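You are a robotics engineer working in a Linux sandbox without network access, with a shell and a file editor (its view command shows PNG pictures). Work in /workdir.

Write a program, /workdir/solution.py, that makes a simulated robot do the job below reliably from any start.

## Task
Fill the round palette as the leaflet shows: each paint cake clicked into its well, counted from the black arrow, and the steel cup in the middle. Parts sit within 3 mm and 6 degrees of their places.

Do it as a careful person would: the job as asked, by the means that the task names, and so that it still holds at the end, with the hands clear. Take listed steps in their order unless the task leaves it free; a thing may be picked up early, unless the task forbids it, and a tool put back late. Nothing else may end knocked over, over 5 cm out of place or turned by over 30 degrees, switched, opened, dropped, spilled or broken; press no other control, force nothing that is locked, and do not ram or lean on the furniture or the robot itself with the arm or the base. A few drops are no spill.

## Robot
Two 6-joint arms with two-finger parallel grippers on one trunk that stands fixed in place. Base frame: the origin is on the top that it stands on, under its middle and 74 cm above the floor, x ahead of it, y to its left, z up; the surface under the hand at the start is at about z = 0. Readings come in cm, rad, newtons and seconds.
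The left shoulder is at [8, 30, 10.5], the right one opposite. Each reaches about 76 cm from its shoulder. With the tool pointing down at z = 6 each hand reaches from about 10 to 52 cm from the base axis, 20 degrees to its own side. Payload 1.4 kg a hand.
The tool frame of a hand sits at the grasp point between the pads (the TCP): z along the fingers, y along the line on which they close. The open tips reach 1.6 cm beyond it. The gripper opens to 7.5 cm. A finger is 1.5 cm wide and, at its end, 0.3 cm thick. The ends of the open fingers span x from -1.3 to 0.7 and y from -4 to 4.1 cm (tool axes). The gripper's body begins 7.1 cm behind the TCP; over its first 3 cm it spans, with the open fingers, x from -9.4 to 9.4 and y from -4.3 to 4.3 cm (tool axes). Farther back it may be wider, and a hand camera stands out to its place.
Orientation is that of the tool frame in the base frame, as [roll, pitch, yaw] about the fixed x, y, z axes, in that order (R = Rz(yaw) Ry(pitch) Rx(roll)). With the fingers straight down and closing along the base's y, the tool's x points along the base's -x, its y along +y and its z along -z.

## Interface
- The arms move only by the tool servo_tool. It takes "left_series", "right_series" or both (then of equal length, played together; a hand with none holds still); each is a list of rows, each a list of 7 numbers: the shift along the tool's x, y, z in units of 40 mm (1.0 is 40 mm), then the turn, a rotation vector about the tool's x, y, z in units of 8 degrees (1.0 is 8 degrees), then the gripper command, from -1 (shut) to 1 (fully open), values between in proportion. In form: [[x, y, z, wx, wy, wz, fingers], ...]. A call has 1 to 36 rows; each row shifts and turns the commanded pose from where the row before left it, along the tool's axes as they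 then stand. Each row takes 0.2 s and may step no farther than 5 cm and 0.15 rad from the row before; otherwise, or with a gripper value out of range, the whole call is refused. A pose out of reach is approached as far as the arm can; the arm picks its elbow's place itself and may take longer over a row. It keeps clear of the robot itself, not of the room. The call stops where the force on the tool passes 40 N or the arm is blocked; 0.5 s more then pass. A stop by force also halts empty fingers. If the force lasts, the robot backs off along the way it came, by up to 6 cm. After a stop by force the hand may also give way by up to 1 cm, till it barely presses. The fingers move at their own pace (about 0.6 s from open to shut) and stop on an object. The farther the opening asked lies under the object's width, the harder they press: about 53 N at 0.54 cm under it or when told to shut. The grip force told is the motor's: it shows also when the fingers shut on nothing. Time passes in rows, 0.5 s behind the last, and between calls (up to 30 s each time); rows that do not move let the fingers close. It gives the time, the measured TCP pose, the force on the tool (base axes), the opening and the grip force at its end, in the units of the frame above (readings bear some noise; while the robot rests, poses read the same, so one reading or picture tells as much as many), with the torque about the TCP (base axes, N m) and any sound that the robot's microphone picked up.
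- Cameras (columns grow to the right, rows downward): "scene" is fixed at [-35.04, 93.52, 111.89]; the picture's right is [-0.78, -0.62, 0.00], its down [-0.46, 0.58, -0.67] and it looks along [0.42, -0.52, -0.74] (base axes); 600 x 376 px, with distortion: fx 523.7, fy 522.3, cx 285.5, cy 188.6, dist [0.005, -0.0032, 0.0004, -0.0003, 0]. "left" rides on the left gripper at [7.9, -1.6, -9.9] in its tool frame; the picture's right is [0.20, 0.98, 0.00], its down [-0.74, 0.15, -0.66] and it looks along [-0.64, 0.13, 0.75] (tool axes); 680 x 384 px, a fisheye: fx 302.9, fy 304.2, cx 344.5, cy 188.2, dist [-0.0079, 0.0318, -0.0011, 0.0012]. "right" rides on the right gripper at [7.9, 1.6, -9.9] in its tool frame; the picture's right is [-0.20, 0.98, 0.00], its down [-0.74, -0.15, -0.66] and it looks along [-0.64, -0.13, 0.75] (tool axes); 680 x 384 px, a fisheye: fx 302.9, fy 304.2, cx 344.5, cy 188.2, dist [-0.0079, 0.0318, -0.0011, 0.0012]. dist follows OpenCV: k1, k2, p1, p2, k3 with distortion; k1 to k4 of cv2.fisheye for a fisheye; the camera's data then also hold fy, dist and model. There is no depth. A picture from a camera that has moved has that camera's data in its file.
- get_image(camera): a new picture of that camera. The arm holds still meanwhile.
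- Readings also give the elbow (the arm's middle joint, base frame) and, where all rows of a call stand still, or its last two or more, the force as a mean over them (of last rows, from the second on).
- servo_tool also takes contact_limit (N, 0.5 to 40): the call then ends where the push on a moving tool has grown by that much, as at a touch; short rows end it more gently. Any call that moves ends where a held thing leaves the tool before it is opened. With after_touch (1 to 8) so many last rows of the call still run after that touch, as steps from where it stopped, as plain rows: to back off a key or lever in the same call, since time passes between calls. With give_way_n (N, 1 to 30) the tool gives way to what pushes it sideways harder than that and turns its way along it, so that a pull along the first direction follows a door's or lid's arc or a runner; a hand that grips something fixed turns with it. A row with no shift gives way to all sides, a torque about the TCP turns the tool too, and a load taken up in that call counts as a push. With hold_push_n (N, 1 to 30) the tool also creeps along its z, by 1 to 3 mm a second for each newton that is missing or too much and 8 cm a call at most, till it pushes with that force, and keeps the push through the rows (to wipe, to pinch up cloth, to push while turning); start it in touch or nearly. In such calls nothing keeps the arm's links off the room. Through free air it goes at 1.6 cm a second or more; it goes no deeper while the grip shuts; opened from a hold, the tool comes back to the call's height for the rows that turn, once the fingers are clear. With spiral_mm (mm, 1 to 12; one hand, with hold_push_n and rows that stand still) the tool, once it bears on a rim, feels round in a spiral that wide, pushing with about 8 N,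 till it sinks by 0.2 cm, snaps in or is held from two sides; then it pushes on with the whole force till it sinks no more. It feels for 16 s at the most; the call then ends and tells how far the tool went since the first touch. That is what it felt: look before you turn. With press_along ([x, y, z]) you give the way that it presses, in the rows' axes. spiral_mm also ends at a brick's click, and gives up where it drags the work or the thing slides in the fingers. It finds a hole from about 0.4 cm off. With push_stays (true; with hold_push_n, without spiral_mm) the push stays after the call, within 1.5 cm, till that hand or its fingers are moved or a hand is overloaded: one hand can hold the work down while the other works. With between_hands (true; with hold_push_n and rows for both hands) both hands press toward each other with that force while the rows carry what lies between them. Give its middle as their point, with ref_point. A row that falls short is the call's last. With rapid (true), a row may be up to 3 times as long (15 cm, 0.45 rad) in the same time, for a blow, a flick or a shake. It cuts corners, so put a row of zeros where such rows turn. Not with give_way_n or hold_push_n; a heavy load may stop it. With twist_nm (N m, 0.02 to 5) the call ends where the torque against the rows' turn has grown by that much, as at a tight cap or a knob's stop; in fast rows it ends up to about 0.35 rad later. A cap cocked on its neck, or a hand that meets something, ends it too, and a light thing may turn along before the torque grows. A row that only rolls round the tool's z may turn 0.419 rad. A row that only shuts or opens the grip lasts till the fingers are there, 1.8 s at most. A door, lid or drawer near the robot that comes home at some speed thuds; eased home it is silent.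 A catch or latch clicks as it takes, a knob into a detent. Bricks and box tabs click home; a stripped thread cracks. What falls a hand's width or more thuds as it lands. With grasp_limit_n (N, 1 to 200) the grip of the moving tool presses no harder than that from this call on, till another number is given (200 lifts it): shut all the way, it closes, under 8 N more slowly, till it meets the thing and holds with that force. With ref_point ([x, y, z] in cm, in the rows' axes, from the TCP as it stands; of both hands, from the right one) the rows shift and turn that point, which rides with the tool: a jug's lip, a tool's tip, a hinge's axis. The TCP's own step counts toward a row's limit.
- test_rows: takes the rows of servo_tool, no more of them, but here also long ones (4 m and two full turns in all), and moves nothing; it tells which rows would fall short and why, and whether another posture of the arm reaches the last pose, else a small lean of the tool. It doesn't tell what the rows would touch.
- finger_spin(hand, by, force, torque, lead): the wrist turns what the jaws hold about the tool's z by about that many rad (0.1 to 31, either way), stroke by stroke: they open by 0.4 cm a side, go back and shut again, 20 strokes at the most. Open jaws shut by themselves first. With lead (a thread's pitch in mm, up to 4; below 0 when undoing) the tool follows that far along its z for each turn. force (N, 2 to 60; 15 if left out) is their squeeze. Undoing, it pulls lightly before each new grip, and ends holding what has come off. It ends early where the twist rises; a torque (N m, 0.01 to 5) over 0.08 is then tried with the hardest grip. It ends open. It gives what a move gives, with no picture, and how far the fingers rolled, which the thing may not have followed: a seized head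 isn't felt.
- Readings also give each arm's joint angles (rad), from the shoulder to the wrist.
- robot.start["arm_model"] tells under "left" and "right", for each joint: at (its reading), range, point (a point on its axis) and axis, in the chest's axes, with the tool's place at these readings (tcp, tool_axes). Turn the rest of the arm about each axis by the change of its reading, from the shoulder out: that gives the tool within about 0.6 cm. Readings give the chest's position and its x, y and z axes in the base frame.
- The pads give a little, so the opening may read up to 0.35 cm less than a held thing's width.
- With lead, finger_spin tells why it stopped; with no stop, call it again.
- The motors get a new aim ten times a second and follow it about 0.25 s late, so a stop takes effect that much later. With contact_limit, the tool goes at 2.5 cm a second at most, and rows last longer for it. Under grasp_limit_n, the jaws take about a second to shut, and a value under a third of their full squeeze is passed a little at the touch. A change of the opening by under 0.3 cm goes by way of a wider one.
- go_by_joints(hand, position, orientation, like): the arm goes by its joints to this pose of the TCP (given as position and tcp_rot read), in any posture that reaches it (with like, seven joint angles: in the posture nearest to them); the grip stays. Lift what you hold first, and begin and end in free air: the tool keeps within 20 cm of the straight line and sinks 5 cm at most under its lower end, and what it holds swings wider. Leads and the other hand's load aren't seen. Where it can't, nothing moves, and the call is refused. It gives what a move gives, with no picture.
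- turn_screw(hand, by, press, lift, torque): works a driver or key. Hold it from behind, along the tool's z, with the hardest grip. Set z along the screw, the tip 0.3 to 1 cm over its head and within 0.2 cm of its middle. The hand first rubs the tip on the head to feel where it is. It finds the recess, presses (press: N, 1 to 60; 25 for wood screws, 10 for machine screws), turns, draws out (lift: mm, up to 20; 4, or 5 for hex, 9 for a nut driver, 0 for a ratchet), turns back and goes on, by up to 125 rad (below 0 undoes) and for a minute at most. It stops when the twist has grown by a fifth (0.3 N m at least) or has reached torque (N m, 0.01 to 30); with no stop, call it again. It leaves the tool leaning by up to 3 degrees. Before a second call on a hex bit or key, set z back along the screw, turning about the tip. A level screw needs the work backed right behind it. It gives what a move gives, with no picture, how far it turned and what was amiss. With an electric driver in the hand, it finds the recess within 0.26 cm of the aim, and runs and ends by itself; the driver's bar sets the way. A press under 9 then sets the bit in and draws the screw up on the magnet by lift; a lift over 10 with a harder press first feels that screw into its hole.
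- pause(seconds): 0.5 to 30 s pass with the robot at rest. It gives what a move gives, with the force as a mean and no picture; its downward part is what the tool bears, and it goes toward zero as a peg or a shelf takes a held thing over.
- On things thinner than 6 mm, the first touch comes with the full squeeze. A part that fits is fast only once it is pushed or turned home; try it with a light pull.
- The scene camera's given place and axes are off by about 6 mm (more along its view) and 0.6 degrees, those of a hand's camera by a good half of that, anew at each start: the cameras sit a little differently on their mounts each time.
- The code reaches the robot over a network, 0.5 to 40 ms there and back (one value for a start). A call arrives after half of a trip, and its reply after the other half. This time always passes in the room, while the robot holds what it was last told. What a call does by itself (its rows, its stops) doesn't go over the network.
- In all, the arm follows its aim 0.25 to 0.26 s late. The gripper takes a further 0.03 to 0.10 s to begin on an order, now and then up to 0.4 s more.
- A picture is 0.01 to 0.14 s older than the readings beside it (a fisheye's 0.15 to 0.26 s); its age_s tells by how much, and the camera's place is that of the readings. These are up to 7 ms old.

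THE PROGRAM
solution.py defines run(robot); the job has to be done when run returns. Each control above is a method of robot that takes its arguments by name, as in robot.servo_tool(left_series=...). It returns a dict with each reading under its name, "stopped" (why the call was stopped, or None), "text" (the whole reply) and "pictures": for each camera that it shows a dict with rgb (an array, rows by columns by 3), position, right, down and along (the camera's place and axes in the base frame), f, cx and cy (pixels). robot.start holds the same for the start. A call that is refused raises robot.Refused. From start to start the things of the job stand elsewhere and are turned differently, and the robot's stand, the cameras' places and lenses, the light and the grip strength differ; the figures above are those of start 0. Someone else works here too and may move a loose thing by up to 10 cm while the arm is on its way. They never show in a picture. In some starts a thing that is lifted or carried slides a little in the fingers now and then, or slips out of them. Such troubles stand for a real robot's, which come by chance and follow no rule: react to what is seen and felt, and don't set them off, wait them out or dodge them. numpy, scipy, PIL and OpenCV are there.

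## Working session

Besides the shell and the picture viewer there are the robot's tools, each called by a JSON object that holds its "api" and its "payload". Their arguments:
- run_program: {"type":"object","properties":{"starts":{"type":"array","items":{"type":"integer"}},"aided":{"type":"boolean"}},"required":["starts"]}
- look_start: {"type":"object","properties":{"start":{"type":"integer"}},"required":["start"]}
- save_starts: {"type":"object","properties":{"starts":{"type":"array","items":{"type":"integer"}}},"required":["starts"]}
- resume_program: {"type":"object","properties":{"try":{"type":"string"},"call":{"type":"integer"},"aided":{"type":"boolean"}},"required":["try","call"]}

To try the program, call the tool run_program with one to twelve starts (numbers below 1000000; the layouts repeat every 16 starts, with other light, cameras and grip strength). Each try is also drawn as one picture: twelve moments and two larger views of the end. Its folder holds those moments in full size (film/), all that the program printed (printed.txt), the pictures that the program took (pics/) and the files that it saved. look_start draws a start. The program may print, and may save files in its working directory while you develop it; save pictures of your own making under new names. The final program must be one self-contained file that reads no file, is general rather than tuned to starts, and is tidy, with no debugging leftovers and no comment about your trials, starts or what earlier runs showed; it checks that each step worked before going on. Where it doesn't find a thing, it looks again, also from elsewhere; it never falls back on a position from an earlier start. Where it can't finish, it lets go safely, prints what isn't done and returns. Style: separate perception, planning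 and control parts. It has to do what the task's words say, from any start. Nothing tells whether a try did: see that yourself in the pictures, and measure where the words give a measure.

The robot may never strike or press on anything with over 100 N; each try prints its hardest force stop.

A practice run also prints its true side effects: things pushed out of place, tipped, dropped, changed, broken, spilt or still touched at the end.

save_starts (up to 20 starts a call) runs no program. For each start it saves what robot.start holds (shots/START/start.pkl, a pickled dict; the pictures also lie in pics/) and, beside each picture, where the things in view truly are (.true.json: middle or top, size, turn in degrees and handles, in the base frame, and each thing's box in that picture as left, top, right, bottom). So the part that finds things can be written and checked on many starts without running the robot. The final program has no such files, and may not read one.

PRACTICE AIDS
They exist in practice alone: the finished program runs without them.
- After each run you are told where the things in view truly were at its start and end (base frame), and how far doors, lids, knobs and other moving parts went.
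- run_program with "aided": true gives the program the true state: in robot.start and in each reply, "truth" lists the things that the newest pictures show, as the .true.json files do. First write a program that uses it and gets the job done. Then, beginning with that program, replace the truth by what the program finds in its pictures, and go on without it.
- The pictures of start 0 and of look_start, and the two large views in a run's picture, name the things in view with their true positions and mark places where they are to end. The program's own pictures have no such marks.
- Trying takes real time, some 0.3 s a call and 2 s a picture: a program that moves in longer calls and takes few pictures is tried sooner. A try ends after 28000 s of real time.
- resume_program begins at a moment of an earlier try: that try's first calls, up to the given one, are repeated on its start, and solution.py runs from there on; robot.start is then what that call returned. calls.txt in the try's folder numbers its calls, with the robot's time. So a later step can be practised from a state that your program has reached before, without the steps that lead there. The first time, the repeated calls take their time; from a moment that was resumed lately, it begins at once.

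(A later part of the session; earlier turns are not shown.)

```bash
cd /workdir && ls && wc -l src/*.py exp/tail.py && cat build.sh && cat src/a_head.py src/b_geom.py
```

```text
build.sh
dev
exp
out
pics
runs
shots
solution.py
src
start0
   55 src/a_head.py
  186 src/b_geom.py
  347 src/c_view.py
  141 src/d_parts.py
   38 src/d_sheet.py
   68 src/e_cal.py
  174 src/f_scene.py
  182 src/g_plan.py
  368 src/h_ctrl.py
   72 exp/tail.py
 1631 total
#!/bin/bash
cd /workdir; if [ "$1" = final ]; then cat src/*.py > solution.py; else cat src/*.py exp/tail.py > solution.py; fi; python -c "import ast;ast.parse(open('solution.py').read())"; python -m pyflakes solution.py 2>/dev/null | head; wc -l solution.py
"""Fill the round palette as its leaflet shows.

Lengths are in cm, angles in rad, and a pose is a 4 x 4 matrix in the base frame.
The file has five parts: the job, geometry, perception, planning and control.
"""
import contextlib
import functools
import itertools
import re
from dataclasses import dataclass

import cv2
import numpy as np
from scipy.spatial.distance import cdist
from scipy.spatial.transform import Rotation

# ======================================================================
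# The job: what the leaflet shows, and the sizes of the things
# ======================================================================

# Clockwise from the arrow. This is also the order of the leaflet's steps.
CAKES = ("yellow", "orange", "red", "pink", "purple", "blue", "teal", "green", "brown", "black", "white")
CUP = "cup"
PARTS = CAKES + (CUP,)

CAKE_RADIUS, CAKE_HEIGHT = 1.3, 1.7
CUP_RADIUS, CUP_BORE, CUP_HEIGHT = 2.3, 2.05, 3.6
PLATE_RADIUS, PLATE_TOP = 10.3, 1.2
SLOT_CIRCLE, SLOT_ANGLE = 8.04, np.pi / 6
WELL_RING = (1.37, 1.635, 1.8)  # inner radius, outer radius, top
CUP_RING = (2.405, 2.745, 1.97)
ARROW = np.array([[6.91, -1.31, PLATE_TOP], [9.72, 0.0, PLATE_TOP], [6.91, 1.31, PLATE_TOP]])
BOARD_FLOOR = 0.6
LEAFLET_WIDTH, LEAFLET_DEPTH, LEAFLET_HEIGHT, LEAFLET_LEAN = 42.0, 19.3, 26.5, np.pi / 6


def radius_of(name):
    return CUP_RADIUS if name == CUP else CAKE_RADIUS


def height_of(name):
    return CUP_HEIGHT if name == CUP else CAKE_HEIGHT


def ring_of(name):
    return CUP_RING if name == CUP else WELL_RING


def seat_of(name):
    """The middle of a seated part's underside in the palette's frame, whose x is the arrow."""
    if name == CUP:
        return np.array([0.0, 0.0, PLATE_TOP])
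    return SLOT_CIRCLE * heading(-SLOT_ANGLE * (CAKES.index(name) + 1)) + PLATE_TOP * UP


# ======================================================================
# Geometry and the arms' kinematics
# ======================================================================

UP = np.array([0.0, 0.0, 1.0])
MIRROR = {"left": -1, "right": 1}  # the left arm is the mirror image of the right one
ARM_BASE = {"left": np.array([6.0, 30.0, 0.0]), "right": np.array([6.0, -30.0, 0.0])}
SHOULDER = np.array([2.0, 0.0, 10.5])
UPPER_ARM, FOREARM, WRIST = 26.4, np.array([-6.0, 0.0, 24.5]), 7.4
WRIST_TO_TCP = np.array([4.4, 0.0, 16.63])
JOINT_RANGE = np.array([[-2.58, 3.01], [-1.535, 2.059], [0.6, 3.054], [-1.535, 1.535], [0.035, 3.106], [-2.059, 2.059]])
FULL_OPENING = 7.5


def unit(v):
    return v / (np.linalg.norm(v, axis=-1, keepdims=True) + 1e-12)


def heading(angle):
    angle = np.asarray(angle, float)
    return np.stack([np.cos(angle), np.sin(angle), 0 * angle], -1)


def around(count):
    return heading(np.arange(count) * 2 * np.pi / count)


def wrap(angle, period=2 * np.pi):
    return (angle + period / 2) % period - period / 2


def rot_x(angle):
    c, s = np.cos(angle), np.sin(angle)
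    return np.array([[1, 0, 0], [0, c, -s], [0, s, c]])


def rot_y(angle):
    c, s = np.cos(angle), np.sin(angle)
    return np.array([[c, 0, s], [0, 1, 0], [-s, 0, c]])


def rot_z(angle):
    c, s = np.cos(angle), np.sin(angle)
    return np.array([[c, -s, 0], [s, c, 0], [0, 0, 1]])


def from_rotvec(vector):
    return cv2.Rodrigues(np.asarray(vector, float))[0]


def to_rotvec(axes):
    return Rotation.from_matrix(axes).as_rotvec()


def angle_between(a, b):
    return float(np.arccos(np.clip(unit(a) @ unit(b), -1, 1)))


def turn_onto(a, b):
    """The smallest rotation that takes direction a to direction b."""
    axis = np.cross(a, b)
    if np.linalg.norm(axis) < 1e-9:
        axis = np.cross(a, np.eye(3)[np.argmin(np.abs(a))])
    return from_rotvec(unit(axis) * angle_between(a, b))


def make_pose(position=(0, 0, 0), axes=np.eye(3)):
    pose = np.eye(4)
    pose[:3, :3], pose[:3, 3] = axes, position
    return pose


def invert(pose):
    return make_pose(-pose[:3, 3] @ pose[:3, :3], pose[:3, :3].T)


def transform(pose, points):
    return np.asarray(points, float) @ pose[:3, :3].T + pose[:3, 3]


def shifted(pose, shift):
    return make_pose(pose[:3, 3] + shift, pose[:3, :3])


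def displaced(pose, change):
    """The pose after a shift and a turn about its own origin, both in the parent's axes."""
    return make_pose(pose[:3, 3] + change[:3], from_rotvec(change[3:]) @ pose[:3, :3])


def difference(pose, reference):
    return np.r_[pose[:3, 3] - reference[:3, 3], to_rotvec(pose[:3, :3] @ reference[:3, :3].T)]


def yaw_of(pose):
    return float(np.arctan2(pose[1, 0], pose[0, 0]))


def flat_distance(a, b):
    return np.linalg.norm(np.asarray(a)[..., :2] - np.asarray(b)[..., :2], axis=-1)


def bearing(side, point):
    """The direction of a point as seen from that arm's base."""
    return float(np.arctan2(point[1] - ARM_BASE[side][1], point[0] - ARM_BASE[side][0]))


def tool_axes(yaw, lean=0.0):
    """Fingers down, the camera facing along yaw; a positive lean swings the tips ahead."""
    return rot_z(yaw) @ rot_y(np.pi - lean)


def arm_chain(side, joints):
    """The tool's pose, and the places of shoulder, elbow, forearm's end and wrist."""
    sign = MIRROR[side]
    swing = rot_z(sign * joints[0])
    upper, fore, hand = (swing @ rot_y(a) for a in np.cumsum(joints[1:4]))
    points = ARM_BASE[side] + np.cumsum([swing @ SHOULDER, UPPER_ARM * upper[:, 2], fore @ FOREARM, WRIST * hand[:, 2]], 0)
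    axes = hand @ rot_x(sign * (joints[4] - np.pi / 2)) @ rot_z(sign * joints[5])
    return make_pose(points[3] + axes @ WRIST_TO_TCP, axes), points


def joints_for(side, pose):
    """The elbow-up joint angles for a tool pose, whatever their limits."""
    sign = MIRROR[side]
    wrist = transform(pose, -WRIST_TO_TCP)
    swing = bearing(side, wrist)
    local = rot_z(-swing) @ pose[:3, :3]
    pitch = np.arctan2(local[0, 2], local[2, 2]) % (2 * np.pi)
    out = flat_distance(wrist, ARM_BASE[side]) - SHOULDER[0] - WRIST * np.sin(pitch)
    up = wrist[2] - SHOULDER[2] - WRIST * np.cos(pitch)
    fore = np.linalg.norm(FOREARM)
    cosine = np.clip((out ** 2 + up ** 2 - UPPER_ARM ** 2 - fore ** 2) / (2 * UPPER_ARM * fore), -1, 1)
    bend = np.arccos(cosine)
    lift = np.arctan2(out, up) - np.arctan2(fore * np.sin(bend), UPPER_ARM + fore * cosine)
    elbow = bend - np.arctan2(FOREARM[0], FOREARM[2])
    return np.array([sign * swing, lift, elbow, pitch - lift - elbow,
                     np.pi / 2 - sign * np.arcsin(np.clip(local[1, 2], -1, 1)), sign * np.arctan2(local[1, 0], local[1, 1])])


def joint_margin(joints):
    return min((joints - JOINT_RANGE[:, 0]).min(), (JOINT_RANGE[:, 1] - joints).min())


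# Bodies are arrays (n, 4) of spheres: middle and radius.

def spheres_between(start, end, count):
    return np.linspace(start, end, count)


def moved_spheres(pose, spheres):
    return np.c_[transform(pose, spheres[:, :3]), spheres[:, 3]]


@functools.lru_cache
def hand_spheres(side, opening):
    finger = np.vstack([spheres_between((0.5, 0.15, 1.4, 0.2), (0.5, 0.35, -1.5, 0.4), 4),
                        spheres_between((-0.2, 0.15, 1.4, 0.2), (-2.4, 0.35, -1.5, 0.4), 5),
                        [(0.3, 0.7, -3.3, 0.8), (-3.7, 0.7, -3.6, 0.8)],
                        spheres_between((-0.1, 1.1, -5.8, 1.2), (-8.4, 1.1, -6.8, 1.1), 5)]) + [0, opening / 2, 0, 0]
    rail = [(x, y, -8.4, 1.5) for x in (-2.4, -6.4) for y in (-3.2, 0, 3.2)]
    body = spheres_between((-4.4, 0, -11, 3.1), (-4.4, 0, -17, 3.1), 3)
    camera = spheres_between((0, 0, -13.5, 0.9), (8.7, 1.7 * MIRROR[side], -10.8, 1.7), 4)
    return np.vstack([finger, finger * [1, -1, 1, 1], rail, body, camera])


def arm_spheres(side, tool, opening):
    """The arm as two bodies: from its base to the forearm, and the wrist with the hand."""
    _, (shoulder, elbow, forearm, wrist) = arm_chain(side, joints_for(side, tool))
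    across = np.cross(UP, heading(bearing(side, wrist)))
    ahead, raised = np.cross(unit(wrist - forearm), across), np.cross(unit(forearm - elbow), across)
    links = np.vstack([spheres_between((0, -7.5, 0, 4), (0, 7.5, 0, 4), 4) + [*ARM_BASE[side], 0],
                       spheres_between([*ARM_BASE[side] + 2.5 * UP, 3.6], [*shoulder, 3.8], 3),
                       spheres_between([*shoulder, 3.3], [*elbow, 4.3], 8)[1:],
                       spheres_between([*elbow + 0.2 * (forearm - elbow) + 4.7 * raised, 4.3], [*forearm, 3.2], 6)])
    hand = np.vstack([[*forearm, 4.0], [*wrist + 6 * ahead, 4.0], moved_spheres(tool, hand_spheres(side, round(opening, 1)))])
    return links, hand


MAST = np.vstack([(0, 0, 1.5, 4.8), (0, 0, 5.7, 4.6), spheres_between((-1.7, 0, 10, 3.1), (-17, 0, 52, 2.3), 15)])


def gaps(spheres, others):
    """For each sphere, its distance from the nearest of the others."""
    return (cdist(spheres[:, :3], others[:, :3]) - others[:, 3]).min(1) - spheres[:, 3]
```

```bash
cd /workdir && cat src/h_ctrl.py
```

```text
# ======================================================================
# Control
# ======================================================================

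MOST_ROWS = 36
STEPS_PER_PART = 18
SURVEYS_PER_PART = 3


class Setback(Exception):
    """A step did not work; it may be tried again."""


class Arms:
    """Moves the hands by their true poses, and keeps what the robot last told."""

    def __init__(self, robot):
        self.robot, self.reply = robot, robot.start
        self.asked_openings = dict.fromkeys(MIRROR, FULL_OPENING)
        self.sounds = []
        self.first_shots = {camera: self.shot(camera, picture) for camera, picture in robot.start["pictures"].items()}
        self.calibration = calibration_from(self.first_shots)

    def reading(self, side):
        return make_pose(self.reply[f"{side}_position"], Rotation.from_euler("xyz", self.reply[f"{side}_tcp_rot"]).as_matrix())

    def tool(self, side):
        return self.calibration.true_tool(side, self.reading(side))

    def opening(self, side):
        return self.reply[f"{side}_grip_width"]

    def shot(self, camera, picture):
        return Shot(camera, picture, {side: self.reading(side) for side in MIRROR}, {side: self.opening(side) for side in MIRROR})

    def shoot(self, camera):
        reply = self.robot.get_image(camera=camera)
        self.listen(reply)
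        return self.shot(camera, reply["pictures"][camera])

    def listen(self, reply):
        for line in reply["text"].splitlines():
            if line.startswith("heard"):
                self.sounds += re.findall(r"snap|pop", line)

    def rows(self, side, path, count):
        """Rows that lead along a path of true poses and then stand still, so many in all."""
        poses = [self.reading(side)] + [self.calibration.reading_for(side, pose) for pose in path]
        rows = np.zeros((count, 7))
        for row, start, end in zip(rows, poses, poses[1:]):
            step = invert(start) @ end
            row[:6] = np.r_[step[:3, 3] / 4, np.degrees(to_rotvec(step[:3, :3])) / 8]
        rows[:, 6] = 2 * self.asked_openings[side] / FULL_OPENING - 1
        return rows.tolist()

    def can_follow(self, side, path):
        path = path[::-1][::len(path) // MOST_ROWS + 1][::-1]
        return "every row is in reach" in self.robot.test_rows(**{f"{side}_series": self.rows(side, path, len(path))})["text"]

    def follow(self, paths, rest=2, **options):
        """Move one hand or both along their paths, then rest for some rows so that a picture is up to date."""
        count = max(map(len, paths.values())) + rest
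        series = {f"{side}_series": self.rows(side, path, count) for side, path in paths.items()}
        for first in range(0, count, MOST_ROWS):
            try:
                self.reply = self.robot.servo_tool(**{key: rows[first:first + MOST_ROWS] for key, rows in series.items()}, **options)
            except self.robot.Refused as refusal:
                raise Setback(f"a move was refused ({refusal})") from refusal
            self.listen(self.reply)
            if self.reply["stopped"]:
                raise Setback(f"a move was stopped ({self.reply['stopped']})")

    def move(self, side, poses, step, rest=2, **options):
        self.follow({side: glide(side, [self.tool(side), *poses], step)}, rest, **options)

    def settle(self, side, goal, point, tolerance, rest=1):
        """Make up for the soft joints, till a point of the tool is where it would be at the goal."""
        for _ in range(4):
            miss = transform(goal, point) - transform(self.tool(side), point)
            if np.linalg.norm(miss / tolerance) < 1:
                break
            self.move(side, [shifted(self.tool(side), 0.8 * miss)], 1.0, rest)

    def set_opening(self, side, opening):
        self.asked_openings[side] = opening
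        self.follow({side: []}, rest=4)

    def push_down(self, side, force, seconds):
        down = -UP @ self.tool(side)[:3, :3]
        self.follow({side: []}, rest=round(seconds / 0.2), hold_push_n=force, press_along=down.tolist())


class Job:
    def __init__(self, robot):
        self.arms = Arms(robot)
        self.scene = Scene(self.arms.calibration)
        self.load = None
        self.way_out = None  # the stand at which a hand is down among the things
        self.clicked = set()
        self.surveys = 0

    # Getting about

    def route(self, side, goal, name):
        grip = self.load.pose if self.load and self.load.side == side else None
        opening = self.arms.opening(side) if grip is not None else self.arms.asked_openings[side]
        return Planner(self.scene, name).route(side, self.arms.tool(side), goal, opening, grip)

    def travel(self, side, goal):
        if np.linalg.norm(difference(goal, self.arms.tool(side)) * [1, 1, 1, 10, 10, 10]) > 2.5:
            path = self.route(side, goal, self.load and self.load.name)
            if path is None:
                raise Setback("there is no free way for the arm")
            self.arms.follow({side: path})

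    def park_all_but(self, side):
        for other in MIRROR:
            if other != side:
                self.travel(other, arm_pose(other, *PARKED))

    def go_above(self, name, stands, opening):
        """Go to the hover of the first stand that the robot can take. Gives that stand, or None."""
        for stand in stands[:25]:
            self.park_all_but(stand.side)
            self.arms.asked_openings[stand.side] = opening
            path = self.route(stand.side, stand.hover, name)
            if path and self.arms.can_follow(stand.side, path + [stand.pose]):
                self.arms.follow({stand.side: path})
                return stand
        return None

    def go_down(self, stand, goal, height):
        """Go from a stand's hover to that height above a goal near its pose."""
        self.way_out = stand
        self.arms.move(stand.side, [shifted(goal, 2.5 * UP), shifted(goal, height * UP)], 1.0)

    def go_up(self):
        stand, self.way_out = self.way_out, None
        if stand:
            tool = self.arms.tool(stand.side)
            self.arms.move(stand.side, [shifted(tool, np.clip(stand.hover[2, 3] - tool[2, 3], 0, 2.5) * UP), stand.hover], 1.2)

    # Looking

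    def inspect_palette(self, side, turn):
        self.park_all_but(side)
        self.travel(side, overlook(side, self.scene.palette[:3, 3], 13 - 6 * abs(turn), turn))
        shot = self.arms.shoot(side)
        self.scene.see_palette(shot, self.load)
        return shot

    def survey(self):
        """Look over the whole table with all cameras, from other places each time."""
        shots = [self.arms.shoot("scene")] if self.surveys else list(self.arms.first_shots.values())
        if self.surveys:
            self.park_all_but(None)
        sweep = SWEEPS[self.surveys % len(SWEEPS)]
        self.surveys += 1
        self.arms.asked_openings = dict.fromkeys(MIRROR, FULL_OPENING)
        for pose in sweep:
            self.arms.follow({side: glide(side, [self.arms.tool(side), arm_pose(side, *pose)], 3.5) for side in MIRROR})
            shots += [self.arms.shoot(side) for side in MIRROR]
        shots.append(self.arms.shoot("scene"))
        for shot in shots:
            self.scene.see_palette(shot)
        if not self.scene.palette_found:
            raise Setback("the palette was not seen")
        shots += [self.inspect_palette(side, turn) for side in MIRROR for turn in (0, 0.5 * MIRROR[side])]
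        self.scene.take_stock(shots)

    def look_at_seat(self, side, name):
        """The pose of a part's seat as the hand's camera shows it now, or None if the hand had to look from elsewhere."""
        shot = self.arms.shoot(side)
        if self.load:
            self.check_load()
            if not self.scene.see_load(shot, self.load):
                raise Setback("it does not show properly between the fingers")
        palette = self.scene.see_palette(shot, self.load)
        if palette is not None and self.scene.arrow_found:
            return palette @ make_pose(seat_of(name))
        self.go_up()
        self.scene.see_palette(self.arms.shoot("scene"))
        for turn in (0, 0.5, -0.5):
            self.inspect_palette(side, turn)
            if self.scene.arrow_found:
                break
        return None

    # Handling

    def holds(self, side, name):
        return -0.5 < self.arms.opening(side) - 2 * radius_of(name) < 0.2

    def check_load(self):
        if not self.holds(self.load.side, self.load.name):
            raise Setback("it is not between the fingers")

    def pick(self, name):
        """Pick a part up, unless it turns out to lie so far from its place that a new plan is due."""
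        place = self.scene.place(name)
        stand = self.go_above(name, Planner(self.scene, name).pick_stands(place), opening_for(name))
        if stand is None:
            self.scene.forget(name, place, 4)
            raise Setback("no hand can get at it")
        side = stand.side
        part = self.scene.see_from_above(self.arms.shoot(side), name, place)
        if part is None:
            raise Setback("it is not where it was seen")
        if flat_distance(part[:3, 3], place) > 1.5:
            return
        self.go_down(stand, shifted(stand.pose, part[:3, 3] - place), 0.7)
        part = self.scene.see_closely(self.arms.shoot(side), name, part)
        if part is None:
            raise Setback("it is not under the hand")
        goal = shifted(stand.pose, part[:3, 3] - place)
        self.arms.move(side, [goal], 0.4, rest=1)
        self.arms.settle(side, goal, stand.grip[:3, 3], [0.2, 0.2, 0.12])
        held = invert(self.arms.tool(side)) @ part
        self.load = Load(name, side, upright_in_tool(held[:3, 3] * [1, 0, 1], 0, lean_of(held)))
        self.arms.set_opening(side, 0)
        self.check_load()
        self.go_up()

    def line_up(self, name, stand, height):
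        """From a stand's hover, bring the load or the shut fingers that high above their place. Tells whether they are there."""
        side = stand.side

        def aim(seat):
            grip, axes = self.load.pose if self.load else stand.grip, self.arms.tool(side)[:3, :3]
            axes = turn_onto(axes @ grip[:3, 2], seat[:3, 2]) @ axes
            return make_pose(seat[:3, 3] - axes @ grip[:3, 3], axes), grip[:3, 3]

        seat = self.look_at_seat(side, name)
        if seat is None or flat_distance(seat[:3, 3], (stand.pose @ stand.grip)[:3, 3]) > 1.5:
            return False
        self.go_down(stand, aim(seat)[0], height + 0.2)
        for _ in range(3):
            seat = self.look_at_seat(side, name)
            if seat is None:
                return False
            goal, point = aim(seat)
            miss = flat_distance(transform(self.arms.tool(side), point), seat[:3, 3])
            if miss > 1.2:
                raise Setback("its well is not under the hand")
            goal = shifted(goal, height * UP)
            self.arms.move(side, [goal], 0.5, rest=1)
            self.arms.settle(side, goal, point, [0.07, 0.07, 0.3], rest=2)
            if miss < 0.35:
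                return True
        raise Setback("the hand did not come to rest above the well")

    def push_home(self, side, name, force):
        """Push down on a part and listen for its click."""
        self.arms.sounds.clear()
        self.arms.push_down(side, force, 2.0)
        self.note_click(name)

    def note_click(self, name):
        if self.arms.sounds:
            self.clicked = self.clicked | {name} if self.arms.sounds[-1] == "snap" else self.clicked - {name}

    def let_go(self):
        load, self.load = self.load, None
        self.scene.remember(load.name, (self.arms.tool(load.side) @ load.pose)[:3, 3])
        self.arms.set_opening(load.side, release_opening(load.name))
        self.go_up()

    def insert(self):
        """Put the load into its well, or down for another grip if this one does not reach the well."""
        name, side = self.load.name, self.load.side
        stands = Planner(self.scene, name).seat_stands(side, self.load.pose)
        stand = self.go_above(name, [stand for stand in stands if stand.cost < RELAY_COST + 1], 0)
        if stand is None:
            self.set_down()
        elif self.line_up(name, stand, ring_of(name)[2] - PLATE_TOP + 0.3):
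            self.push_home(side, name, 4 if name == CUP else 12)
            if name not in self.clicked:
                seat = self.look_at_seat(side, name)
                if seat is None or (invert(seat) @ self.arms.tool(side) @ self.load.pose)[2, 3] > 0.4:
                    raise Setback("it did not enter its well")
            self.let_go()
            self.note_click(name)
            self.check_seated(side, name)

    def check_seated(self, side, name):
        shot = self.arms.shoot(side)
        self.scene.seated = [other for other in self.scene.seated if other != name] + [name]
        palette = self.scene.see_palette(shot)
        if palette is not None and not self.scene.see_seated(shot, name, palette):
            self.scene.seated.remove(name)
            self.clicked.discard(name)
            raise Setback("it does not lie in its well")

    def press(self, name):
        """Click a cake that lies loose in its well, with the tips of the shut fingers."""
        stand = self.go_above(name, Planner(self.scene, name).press_stands(), 0)
        if stand is None:
            raise Setback("no hand can press it")
        if self.line_up(name, stand, 0.6):
            for force in (12, 24):
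                if name not in self.clicked:
                    self.push_home(stand.side, name, force)
            self.go_up()
            self.arms.set_opening(stand.side, opening_for(name))
            self.check_seated(stand.side, name)
            if name not in self.clicked:
                raise Setback("it did not click")

    def set_down(self):
        name, side = self.load.name, self.load.side
        stand = self.go_above(name, Planner(self.scene, name).relay_stands(side, self.load.pose), 0)
        if stand is None:
            raise Setback("there is no free spot to set it down")
        self.go_down(stand, stand.pose, 1.0)
        self.arms.push_down(side, 3, 2.0)
        self.let_go()

    def recover(self):
        """After a setback: give up a load that is gone, and get the hand into free air."""
        if self.load and not self.holds(self.load.side, self.load.name):
            load, self.load = self.load, None
            self.scene.remember(load.name, (self.arms.tool(load.side) @ load.pose)[:3, 3] * [1, 1, 0])
            self.arms.set_opening(load.side, release_opening(load.name))
        self.go_up()

    # The whole job

    def is_done(self, name):
        return name in self.scene.seated and (name == CUP or name in self.clicked)

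    def fit(self, name):
        """Work on one part, step by step, till it is in its place or there is no point in going on."""
        last_survey = self.surveys + SURVEYS_PER_PART
        for _ in range(STEPS_PER_PART):
            try:
                self.recover()
                if self.is_done(name):
                    break
                if self.load:
                    self.insert()
                elif name in self.scene.seated:
                    self.press(name)
                elif self.scene.place(name) is not None:
                    self.pick(name)
                elif self.surveys < last_survey:
                    self.survey()
            except Setback as setback:
                print(f"{name}: {setback}")
        self.free_hands()

    def free_hands(self):
        for _ in range(3):
            with contextlib.suppress(Setback):
                self.recover()
                if self.load:
                    self.set_down()

    def run(self):
        for name in PARTS:
            self.fit(name)
        with contextlib.suppress(Setback):
            self.park_all_but(None)
        missing = [name for name in PARTS if not self.is_done(name)]
        print(f"Not done: {', '.join(missing)}." if missing else "The palette is filled.")


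def run(robot):
    Job(robot).run()
```

```bash
cd /workdir && cat src/g_plan.py
```

```text
# ======================================================================
# Planning
# ======================================================================

LEANS = (0.15, 0.3, 0.0, 0.45, -0.15, 0.6, -0.3, 0.75, -0.45, -0.6)
TURNS = np.linspace(-1.4, 1.4, 15)  # of the hand, away from the arm's own direction
LIFTS = ((6.5, 0), (6.5, 2.5), (5, 2.5), (3.5, 1.5))  # from the work: up, and toward the middle of the arm's reach
MIDDLE_REACH = 24.0
RELAY_COST = 3.0
STEEPEST_LEAN_AT_SEAT = 0.52  # beyond it the hand's camera sees the wells too flatly

# Poses as swing (toward the other arm), reach, height and lean.
PARKED = (-1.1, 15, 12, -0.15)
SWEEPS = (((0.6, 22, 17, 0.1), (1.3, 14, 12, -0.15), (0.6, 15, 12, -0.15), (0, 26, 19, 0.2), (-0.3, 15, 12, -0.15), PARKED),
          ((-1.6, 16, 14, 0), (-0.7, 28, 15, 0.1), (-0.1, 13, 9, -0.4), (0.3, 28, 15, 0.1), (0.95, 27, 15, 0.1), (1.7, 13, 10, -0.3)))


def arm_pose(side, swing, reach, height, lean, turn=0.0):
    angle = MIRROR[side] * swing
    return make_pose(ARM_BASE[side] + reach * heading(angle) + height * UP, tool_axes(angle + turn, lean))


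def overlook(side, point, height, turn):
    """A pose from which that hand's camera has a point and its surroundings in view."""
    reach = np.clip(flat_distance(point, ARM_BASE[side]) - 6, 16, 33)
    return arm_pose(side, MIRROR[side] * bearing(side, point), reach, height, 0.12, turn)


def opening_for(name):
    return min(2 * radius_of(name) + 2.2, FULL_OPENING)


def release_opening(name):
    return 2 * radius_of(name) + 0.9


def upright_in_tool(point, depth, lean):
    """The pose, in a leaning tool's frame, of an upright part whose underside lies that far below a point of the tool."""
    axes = tool_axes(0, lean).T
    return make_pose(point - depth * axes[:, 2], axes)


def grip_for(name, lean):
    """How a part is held: so high up that the fingertips stay above the rim of its well."""
    tip = np.array([0.1 + 0.4 * np.sin(lean), 0, 1.6])
    return upright_in_tool(tip, (1.8 if name == CUP else 0.82) + 0.4 * abs(np.sin(lean)), lean)


def touch_for(name, lean):
    """How a part is pressed: with the lowest corner of the shut fingers on the middle of its top."""
    return upright_in_tool(np.array([np.clip(0.1 + 4 * lean, -0.45, 0.6), 0, 1.6]), height_of(name), lean)


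def lean_of(grip):
    """The lean at which the tool holds a part upright."""
    return float(np.arctan2(-grip[0, 2], -grip[2, 2]))


def glide(side, poses, step):
    """Small steps through the poses, swinging about the arm's base. The first pose is left out."""
    def swing(angle):
        return make_pose(ARM_BASE[side], rot_z(angle))

    path = []
    for start, end in zip(poses, poses[1:]):
        first, last = bearing(side, start[:3, 3]), bearing(side, end[:3, 3])
        start, end = invert(swing(first)) @ start, invert(swing(last)) @ end
        change = difference(end, start)
        way = np.hypot(np.linalg.norm(change[:3]), (last - first) * max(start[0, 3], end[0, 3]))
        count = int(max(way / step, np.linalg.norm(change[3:] + (last - first) * UP) / 0.125)) + 1
        path += [swing(first + share * (last - first)) @ displaced(start, share * change) for share in np.arange(1, count + 1) / count]
    return path


@dataclass
class Stand:
    """A pose at which a hand does its work, and the pose above it from which it looks, comes and leaves."""
    side: str
    pose: np.ndarray
    hover: np.ndarray
    grip: np.ndarray  # the part's pose in the tool's frame
    cost: float


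class Planner:
    """Plans for one part, on the table as it is known now. The arm that is not at work is taken to be parked."""

    def __init__(self, scene, name=None):
        self.scene, self.name = scene, name
        places = {other: scene.place(other) for other in PARTS if other != name}
        self.things = np.array([[*scene.palette[:2, 3], PLATE_TOP, PLATE_RADIUS]]  # upright cylinders: x, y, top, radius
                               + [[*place + height_of(other) * UP, radius_of(other)] for other, place in places.items() if place is not None])
        self.other_arm = {side: np.vstack(arm_spheres(other, arm_pose(other, *PARKED), FULL_OPENING))
                          for side, other in itertools.permutations(MIRROR)}

    def tightness(self, side, pose, opening, room, grip=None):
        """How near a pose comes to each limit: 0 leaves all the room that is wished for, 1 leaves none."""
        links, hand = arm_spheres(side, pose, opening)
        if grip is not None:
            hand = np.vstack([hand, moved_spheres(pose @ grip, np.c_[radius_of(self.name) * around(6), np.zeros(6)])])
        beside = np.maximum(cdist(hand[:, :2], self.things[:, :2]) - self.things[:, 3], 0)
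        above = np.maximum(hand[:, 2:3] - self.things[:, 2], 0)
        margins = [joint_margin(joints_for(side, self.scene.calibration.reading_for(side, pose))) / 0.15,
                   (gaps(hand, np.vstack([links[:12], MAST])).min() + 0.2) / 2.5,
                   gaps(np.vstack([hand, links[12:]]), self.other_arm[side]).min() / 4,
                   min((np.hypot(beside, above) - hand[:, 3:]).min(), (hand[:, 2] - hand[:, 3]).min() + 0.5) / room]
        if self.scene.leaflet is not None:
            margins.append(((leaflet_gaps(self.scene.leaflet, hand[:, :3]) - hand[:, 3]).min() - 0.7) / 2.5)
        return np.maximum(1 - np.array(margins), 0)

    def stand(self, side, pose, grip, opening):
        """The stand for a pose of the tool, or None if the arm cannot get there and away again."""
        if joint_margin(joints_for(side, pose)) < -0.05:
            return None
        tight = self.tightness(side, pose, opening, 0.8)
        if tight.max() >= 1:
            return None
        inward = np.sign(MIDDLE_REACH - flat_distance(pose[:3, 3], ARM_BASE[side])) * heading(bearing(side, pose[:3, 3]))
        for rank, (up, back) in enumerate(LIFTS):
            hover = shifted(pose, up * UP + back * inward)
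            if self.tightness(side, hover, opening, 0.8).max() < max(tight.max(), 0.75):
                return Stand(side, pose, hover, grip, 2.5 * (tight ** 2).sum() + 0.15 * rank ** 2)
        return None

    def stands(self, side, place, grip, opening):
        """The stands that bring a part, gripped like this, upright to a place; the best first."""
        found, lean = [], lean_of(grip)
        for turn in TURNS:
            axes = tool_axes(bearing(side, place) + turn, lean)
            stand = self.stand(side, make_pose(place - axes @ grip[:3, 3], axes), grip, opening)
            if stand:
                stand.cost += 0.7 * turn ** 2 + 2 * (lean - LEANS[0]) ** 2
                found.append(stand)
        return sorted(found, key=lambda stand: stand.cost)

    def seat_stands(self, side, grip):
        if lean_of(grip) > STEEPEST_LEAN_AT_SEAT:
            return []
        return self.stands(side, self.scene.seat(self.name), grip, release_opening(self.name))

    def relay_stands(self, side, grip):
        """Stands that set the part down on bare table, where both arms can get at it if that may be."""
        spots = self.scene.bare_spots
        free = (cdist(spots[:, :2], self.things[:, :2]) - self.things[:, 3]).min(1) - radius_of(self.name)
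        reaches = np.array([flat_distance(spots, base) for base in ARM_BASE.values()])
        awkward = np.maximum([5 - free, (reaches.max(0) - 40) / 2, 16 - reaches.min(0), 16 - flat_distance(spots, MAST[0]), spots[:, 0] - 36], 0)
        for spot in spots[free > 2.5][awkward.sum(0)[free > 2.5].argsort()]:
            found = self.stands(side, spot, grip, opening_for(self.name))
            if found and found[0].cost < RELAY_COST:
                return found
        return []

    def pick_stands(self, place):
        """The stands for picking the part up, the best first. Those that need a relay on the way cost more."""
        found = []
        for side, lean in itertools.product(MIRROR, LEANS):
            grip = grip_for(self.name, lean)
            picks = self.stands(side, place, grip, opening_for(self.name))
            seats = self.seat_stands(side, grip) if picks else []
            for stand in picks:
                stand.cost += min(seats[0].cost, RELAY_COST) if seats else RELAY_COST
            found += picks
        return sorted(found, key=lambda stand: stand.cost)

    def press_stands(self):
        found = [stand for side, lean in itertools.product(MIRROR, LEANS)
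                 for stand in self.seat_stands(side, touch_for(self.name, lean))]
        return sorted(found, key=lambda stand: stand.cost)

    def route(self, side, start, goal, opening, grip=None):
        """The roomiest of a few ways between two poses in free air, or None if all of them meet something."""
        first, last = (arm_pose(side, MIRROR[side] * bearing(side, pose[:3, 3]), MIDDLE_REACH - 3, 12, 0.05) for pose in (start, goal))
        limit = max(1, self.tightness(side, start, opening, 2, grip).max() + 0.1)
        found = []
        for between in ([], [first], [last], [first, last]):
            path = glide(side, [start, *between, goal], 3.5)
            tight = np.array([self.tightness(side, pose, opening, 2, grip) for pose in path])
            if tight.max() < limit:
                found.append(((tight ** 3).sum() + 0.05 * len(path), path))
        return min(found, key=lambda way: way[0])[1] if found else None
```

```bash
cd /workdir && cat src/f_scene.py src/e_cal.py
```

```text
# ======================================================================
# Perception: what is known of the table
# ======================================================================

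TABLE = np.array([[-10.0, -76.0], [70.0, 76.0]])  # the stretch that the arms can reach


@dataclass
class Shot:
    """A picture, with each hand's pose and opening as they were read."""
    camera: str
    picture: dict
    readings: dict
    openings: dict


@dataclass
class Load:
    """A part in a hand."""
    name: str
    side: str
    pose: np.ndarray  # in the tool's frame


def calibration_from(shots):
    """The calibration to begin with, from one shot of each camera."""
    mounts = {}
    for side in MIRROR:
        shot = shots[side]
        given = invert(shot.readings[side]) @ given_camera_pose(shot.picture)
        fit = find_camera_mount(shot.picture, given, shot.openings[side])
        mounts[side] = fit.pose if fit.support > 0.3 else given
    return Calibration(given_camera_pose(shots["scene"].picture), mounts)


class Scene:
    def __init__(self, calibration):
        self.calibration = calibration
        self.palette_found = self.arrow_found = False
        self.leaflet = None
        self.sightings = {name: [] for name in PARTS}
        self.seated = []  # the parts that were seen to lie in their wells
        self.bare_spots = np.zeros((0, 3))

    @property
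    def palette(self):
        return self.calibration.palette()

    def seat(self, name):
        return transform(self.palette, seat_of(name))

    def place(self, name):
        """Where a part most likely is, or None if it has not been seen."""
        if name in self.seated:
            return self.seat(name)
        if not self.sightings[name]:
            return None
        places = np.array([sighting.place for sighting in self.sightings[name]])
        scores, distances = np.array([(sighting.score, sighting.distance) for sighting in self.sightings[name]]).T
        votes = (cdist(places, places) < 4) * scores ** 4
        return np.average(places, 0, votes[votes.sum(1).argmax()] / distances ** 2)

    def forget(self, name, place, radius):
        self.sightings[name] = [s for s in self.sightings[name] if flat_distance(s.place, place) > radius]

    def remember(self, name, place):
        self.sightings[name] = [Sighting(1.0, place, 1.0)]

    def view(self, shot, load=None):
        """The shot's view by the present calibration, with the gripper and its load hidden."""
        view = View(shot.picture, self.calibration.camera(shot.camera, shot.readings.get(shot.camera)))
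        if shot.camera in MIRROR:
            solids = gripper_solids(shot.openings[shot.camera])
            solids += [cylinder(load.pose, radius_of(load.name), height_of(load.name))] if load else []
            view.hide(view.silhouette([transform(self.tool(shot, shot.camera), solid) for solid in solids], 2))
        return view

    def tool(self, shot, side):
        return self.calibration.true_tool(side, shot.readings[side])

    def in_sight(self, shot, eye, point):
        """Whether neither the robot nor the leaflet stands between a camera and a point."""
        robot = [MAST]
        for side in MIRROR:
            links, hand = arm_spheres(side, self.tool(shot, side), shot.openings[side])
            robot += [links] if side == shot.camera else [links, hand]
        ray = spheres_between([*point, -0.5], [*eye, 0.5], 80)
        return gaps(ray, np.vstack(robot)).min() > 0 and (self.leaflet is None or leaflet_gaps(self.leaflet, ray[:, :3]).min() > 0.3)

    def see_palette(self, shot, load=None):
        """Learn from the palette in a shot. Gives its pose as this very picture shows it, or None."""
        view, reading = self.view(shot, load), shot.readings.get(shot.camera)
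        stretch = self.palette[:2, 3] + [[-15], [15]] if self.palette_found else TABLE
        fit, arrow_shows = find_palette(view, self.palette, stretch, self.seated)
        if fit.matched < 30 + fit.seen * (0.24 if shot.camera == "scene" else 0.36):
            return None
        relative = invert(view.pose) @ fit.pose
        if not (self.palette_found and self.calibration.update(shot.camera, reading, relative)):
            self.calibration.relocate_palette(fit.pose)
            self.calibration.update(shot.camera, reading, relative)
            self.palette_found, self.arrow_found = True, False
        self.arrow_found |= arrow_shows
        return self.calibration.camera(shot.camera, reading) @ relative

    def see_parts(self, shot, view, stretch, cell):
        """Sightings of the loose parts, without those that something else accounts for."""
        found = find_parts(view, [name for name in PARTS if name not in self.seated], *stretch, BOARD_FLOOR / 2, cell)
        taken = [(self.seat(name), radius_of(name) + 1) for name in self.seated]
        dark = [(transform(self.palette, ARROW.mean(0)), 2.5)] + [(s.place, 4) for s in found.get(CUP, []) if s.score > 0.65]
        return {name: [s for s in sightings
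                       if all(flat_distance(s.place, place) > radius for place, radius in taken + dark * (name == "black"))
                       and self.in_sight(shot, view.eye, s.place + height_of(name) * UP)]
                for name, sightings in found.items()}

    def take_stock(self, shots):
        """Find the leaflet, the loose parts and the bare spots of the table afresh."""
        views = [self.view(shot) for shot in shots]
        near_views = [view for view in views if view.fisheye]
        place, score = find_leaflet(near_views, np.array([50.0, 0, 0]), np.array([14, 42, 0.32]))
        self.leaflet = place if score > 30 else self.leaflet
        self.sightings = {name: [] for name in PARTS}
        for shot, view in zip(shots, views):
            for name, sightings in self.see_parts(shot, view, TABLE, 0.35).items():
                self.sightings[name] += [s for s in sightings if s.score > 0.3]
        grid = table_grid(*TABLE, 0, 1.0)
        bare = np.any([is_table(view.colours(grid)) for view in near_views], 0)
        self.bare_spots = grid[::2, ::2][cv2.distanceTransform(np.uint8(bare), cv2.DIST_L2, 5)[::2, ::2] > 4.5]

    def see_leaflet(self, view):
        """Follow the leaflet if a view shows clearly that it has been moved."""
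        if self.leaflet is not None:
            place, score = find_leaflet([view], self.leaflet, np.array([10, 9, 0.16]))
            if score > max(leaflet_scores([view], [self.leaflet])[0], 0) + 25:
                self.leaflet = place

    def see_from_above(self, shot, name, place):
        """Look for a part from above its place, and note its neighbours. Gives its pose or None."""
        view = self.view(shot)
        self.see_leaflet(view)
        found = self.see_parts(shot, view, place[:2] + [[-14], [14]], 0.25)
        for other, sightings in found.items():
            if sightings and sightings[0].score > 0.75:
                self.sightings[other] = sightings[:1]
        for sighting in found[name]:
            fit = fit_part(view, name, make_pose(sighting.place), [1, 1, 0.4, 0.002, 0.002, 0.002], 0.6)
            if sighting.score > 0.3 and shows_part(view, name, fit):
                self.remember(name, fit.pose[:3, 3])
                return fit.pose
        self.forget(name, place, 5)
        return None

    def see_closely(self, shot, name, pose):
        """The pose of a part that lies about where it is expected, or None."""
        view = self.view(shot)
        fit = fit_part(view, name, pose, [0.5, 0.5, 0.3, 0.005, 0.005, 0.005], 0.6)
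        return fit.pose if shows_part(view, name, fit) else None

    def see_load(self, shot, load):
        """Correct where the load sits between the fingers. Tells whether it was seen."""
        view = self.view(shot)
        view.pose = self.calibration.mounts[load.side]
        fit = fit_part(view, load.name, load.pose, [0.05, 0.03, 0.1, 0.005, 0.005, 0.005], 0.5)
        if shows_part(view, load.name, fit):
            load.pose = fit.pose
            return True
        return False

    def see_seated(self, shot, name, palette):
        """Whether a part lies in its well."""
        seat = palette @ make_pose(seat_of(name))
        pose = self.see_closely(shot, name, seat)
        return pose is not None and np.linalg.norm(np.cross(pose[:3, 3] - seat[:3, 3], unit(self.view(shot).eye - seat[:3, 3]))) < 0.25


# ======================================================================
# Perception: where the hands and cameras truly are
# ======================================================================


class Calibration:
    """A Kalman filter over the joints' offsets, the scene camera's error and the palette's place.

    Every picture of the palette tells its pose relative to a camera, and so ties these together.
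    """

    SLICES = {"left": slice(0, 6), "right": slice(6, 12), "scene": slice(12, 18), "palette": slice(18, 21)}
    WRIST_SAG = 0.02

    def __init__(self, scene_pose, mounts):
        self.scene_pose, self.mounts = scene_pose, mounts
        self.state = np.zeros(21)
        self.cover = np.diag(np.square([0.025, 0.015, 0.015, 0.03, 0.03, 0.035] * 2 + [0.8] * 3 + [0.011] * 3 + [50, 50, 3]))

    def joint_errors(self, side, joints, state):
        return state[self.SLICES[side]] + np.eye(6)[3] * self.WRIST_SAG * np.sin(joints[1:4].sum())

    def true_tool(self, side, reading, state=None):
        joints = joints_for(side, reading)
        return arm_chain(side, joints + self.joint_errors(side, joints, self.state if state is None else state))[0]

    def reading_for(self, side, tool):
        joints = joints_for(side, tool)
        return arm_chain(side, joints - self.joint_errors(side, joints, self.state))[0]

    def camera(self, name, reading, state=None):
        state = self.state if state is None else state
        if name == "scene":
            return displaced(self.scene_pose, state[self.SLICES["scene"]])
        return self.true_tool(name, reading, state) @ self.mounts[name]

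    def palette(self, state=None):
        x, y, yaw = (self.state if state is None else state)[self.SLICES["palette"]]
        return make_pose([x, y, 0], rot_z(yaw))

    def relocate_palette(self, pose):
        part = self.SLICES["palette"]
        self.state[part] = pose[0, 3], pose[1, 3], yaw_of(pose)
        self.cover[part, :] = self.cover[:, part] = 0
        self.cover[part, part] = np.diag(np.square([10, 10, 0.5]))

    def update(self, name, reading, relative):
        """Take in the palette's pose relative to a camera, unless it is too far from what was expected."""
        self.cover[self.SLICES["palette"], self.SLICES["palette"]] += np.diag(np.square([0.05, 0.05, 0.003]))
        noise = np.diag(np.square([0.25, 0.25, 0.6, 0.03, 0.03, 0.015] if name == "scene" else [0.22] * 3 + [0.007] * 3))

        def miss(state):
            return difference(self.camera(name, reading, state) @ relative, self.palette(state))

        state = self.state
        for _ in range(2):
            now = miss(state)
            slope = np.column_stack([(miss(state + 1e-4 * axis) - now) / 1e-4 for axis in np.eye(len(state))])
            surprise = now + slope @ (self.state - state)
            weight = np.linalg.inv(slope @ self.cover @ slope.T + noise)
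            gain = self.cover @ slope.T @ weight
            state = self.state - gain @ surprise
        if surprise @ weight @ surprise > 36:
            return False
        self.state, self.cover = state, self.cover - gain @ slope @ self.cover
        return True
```

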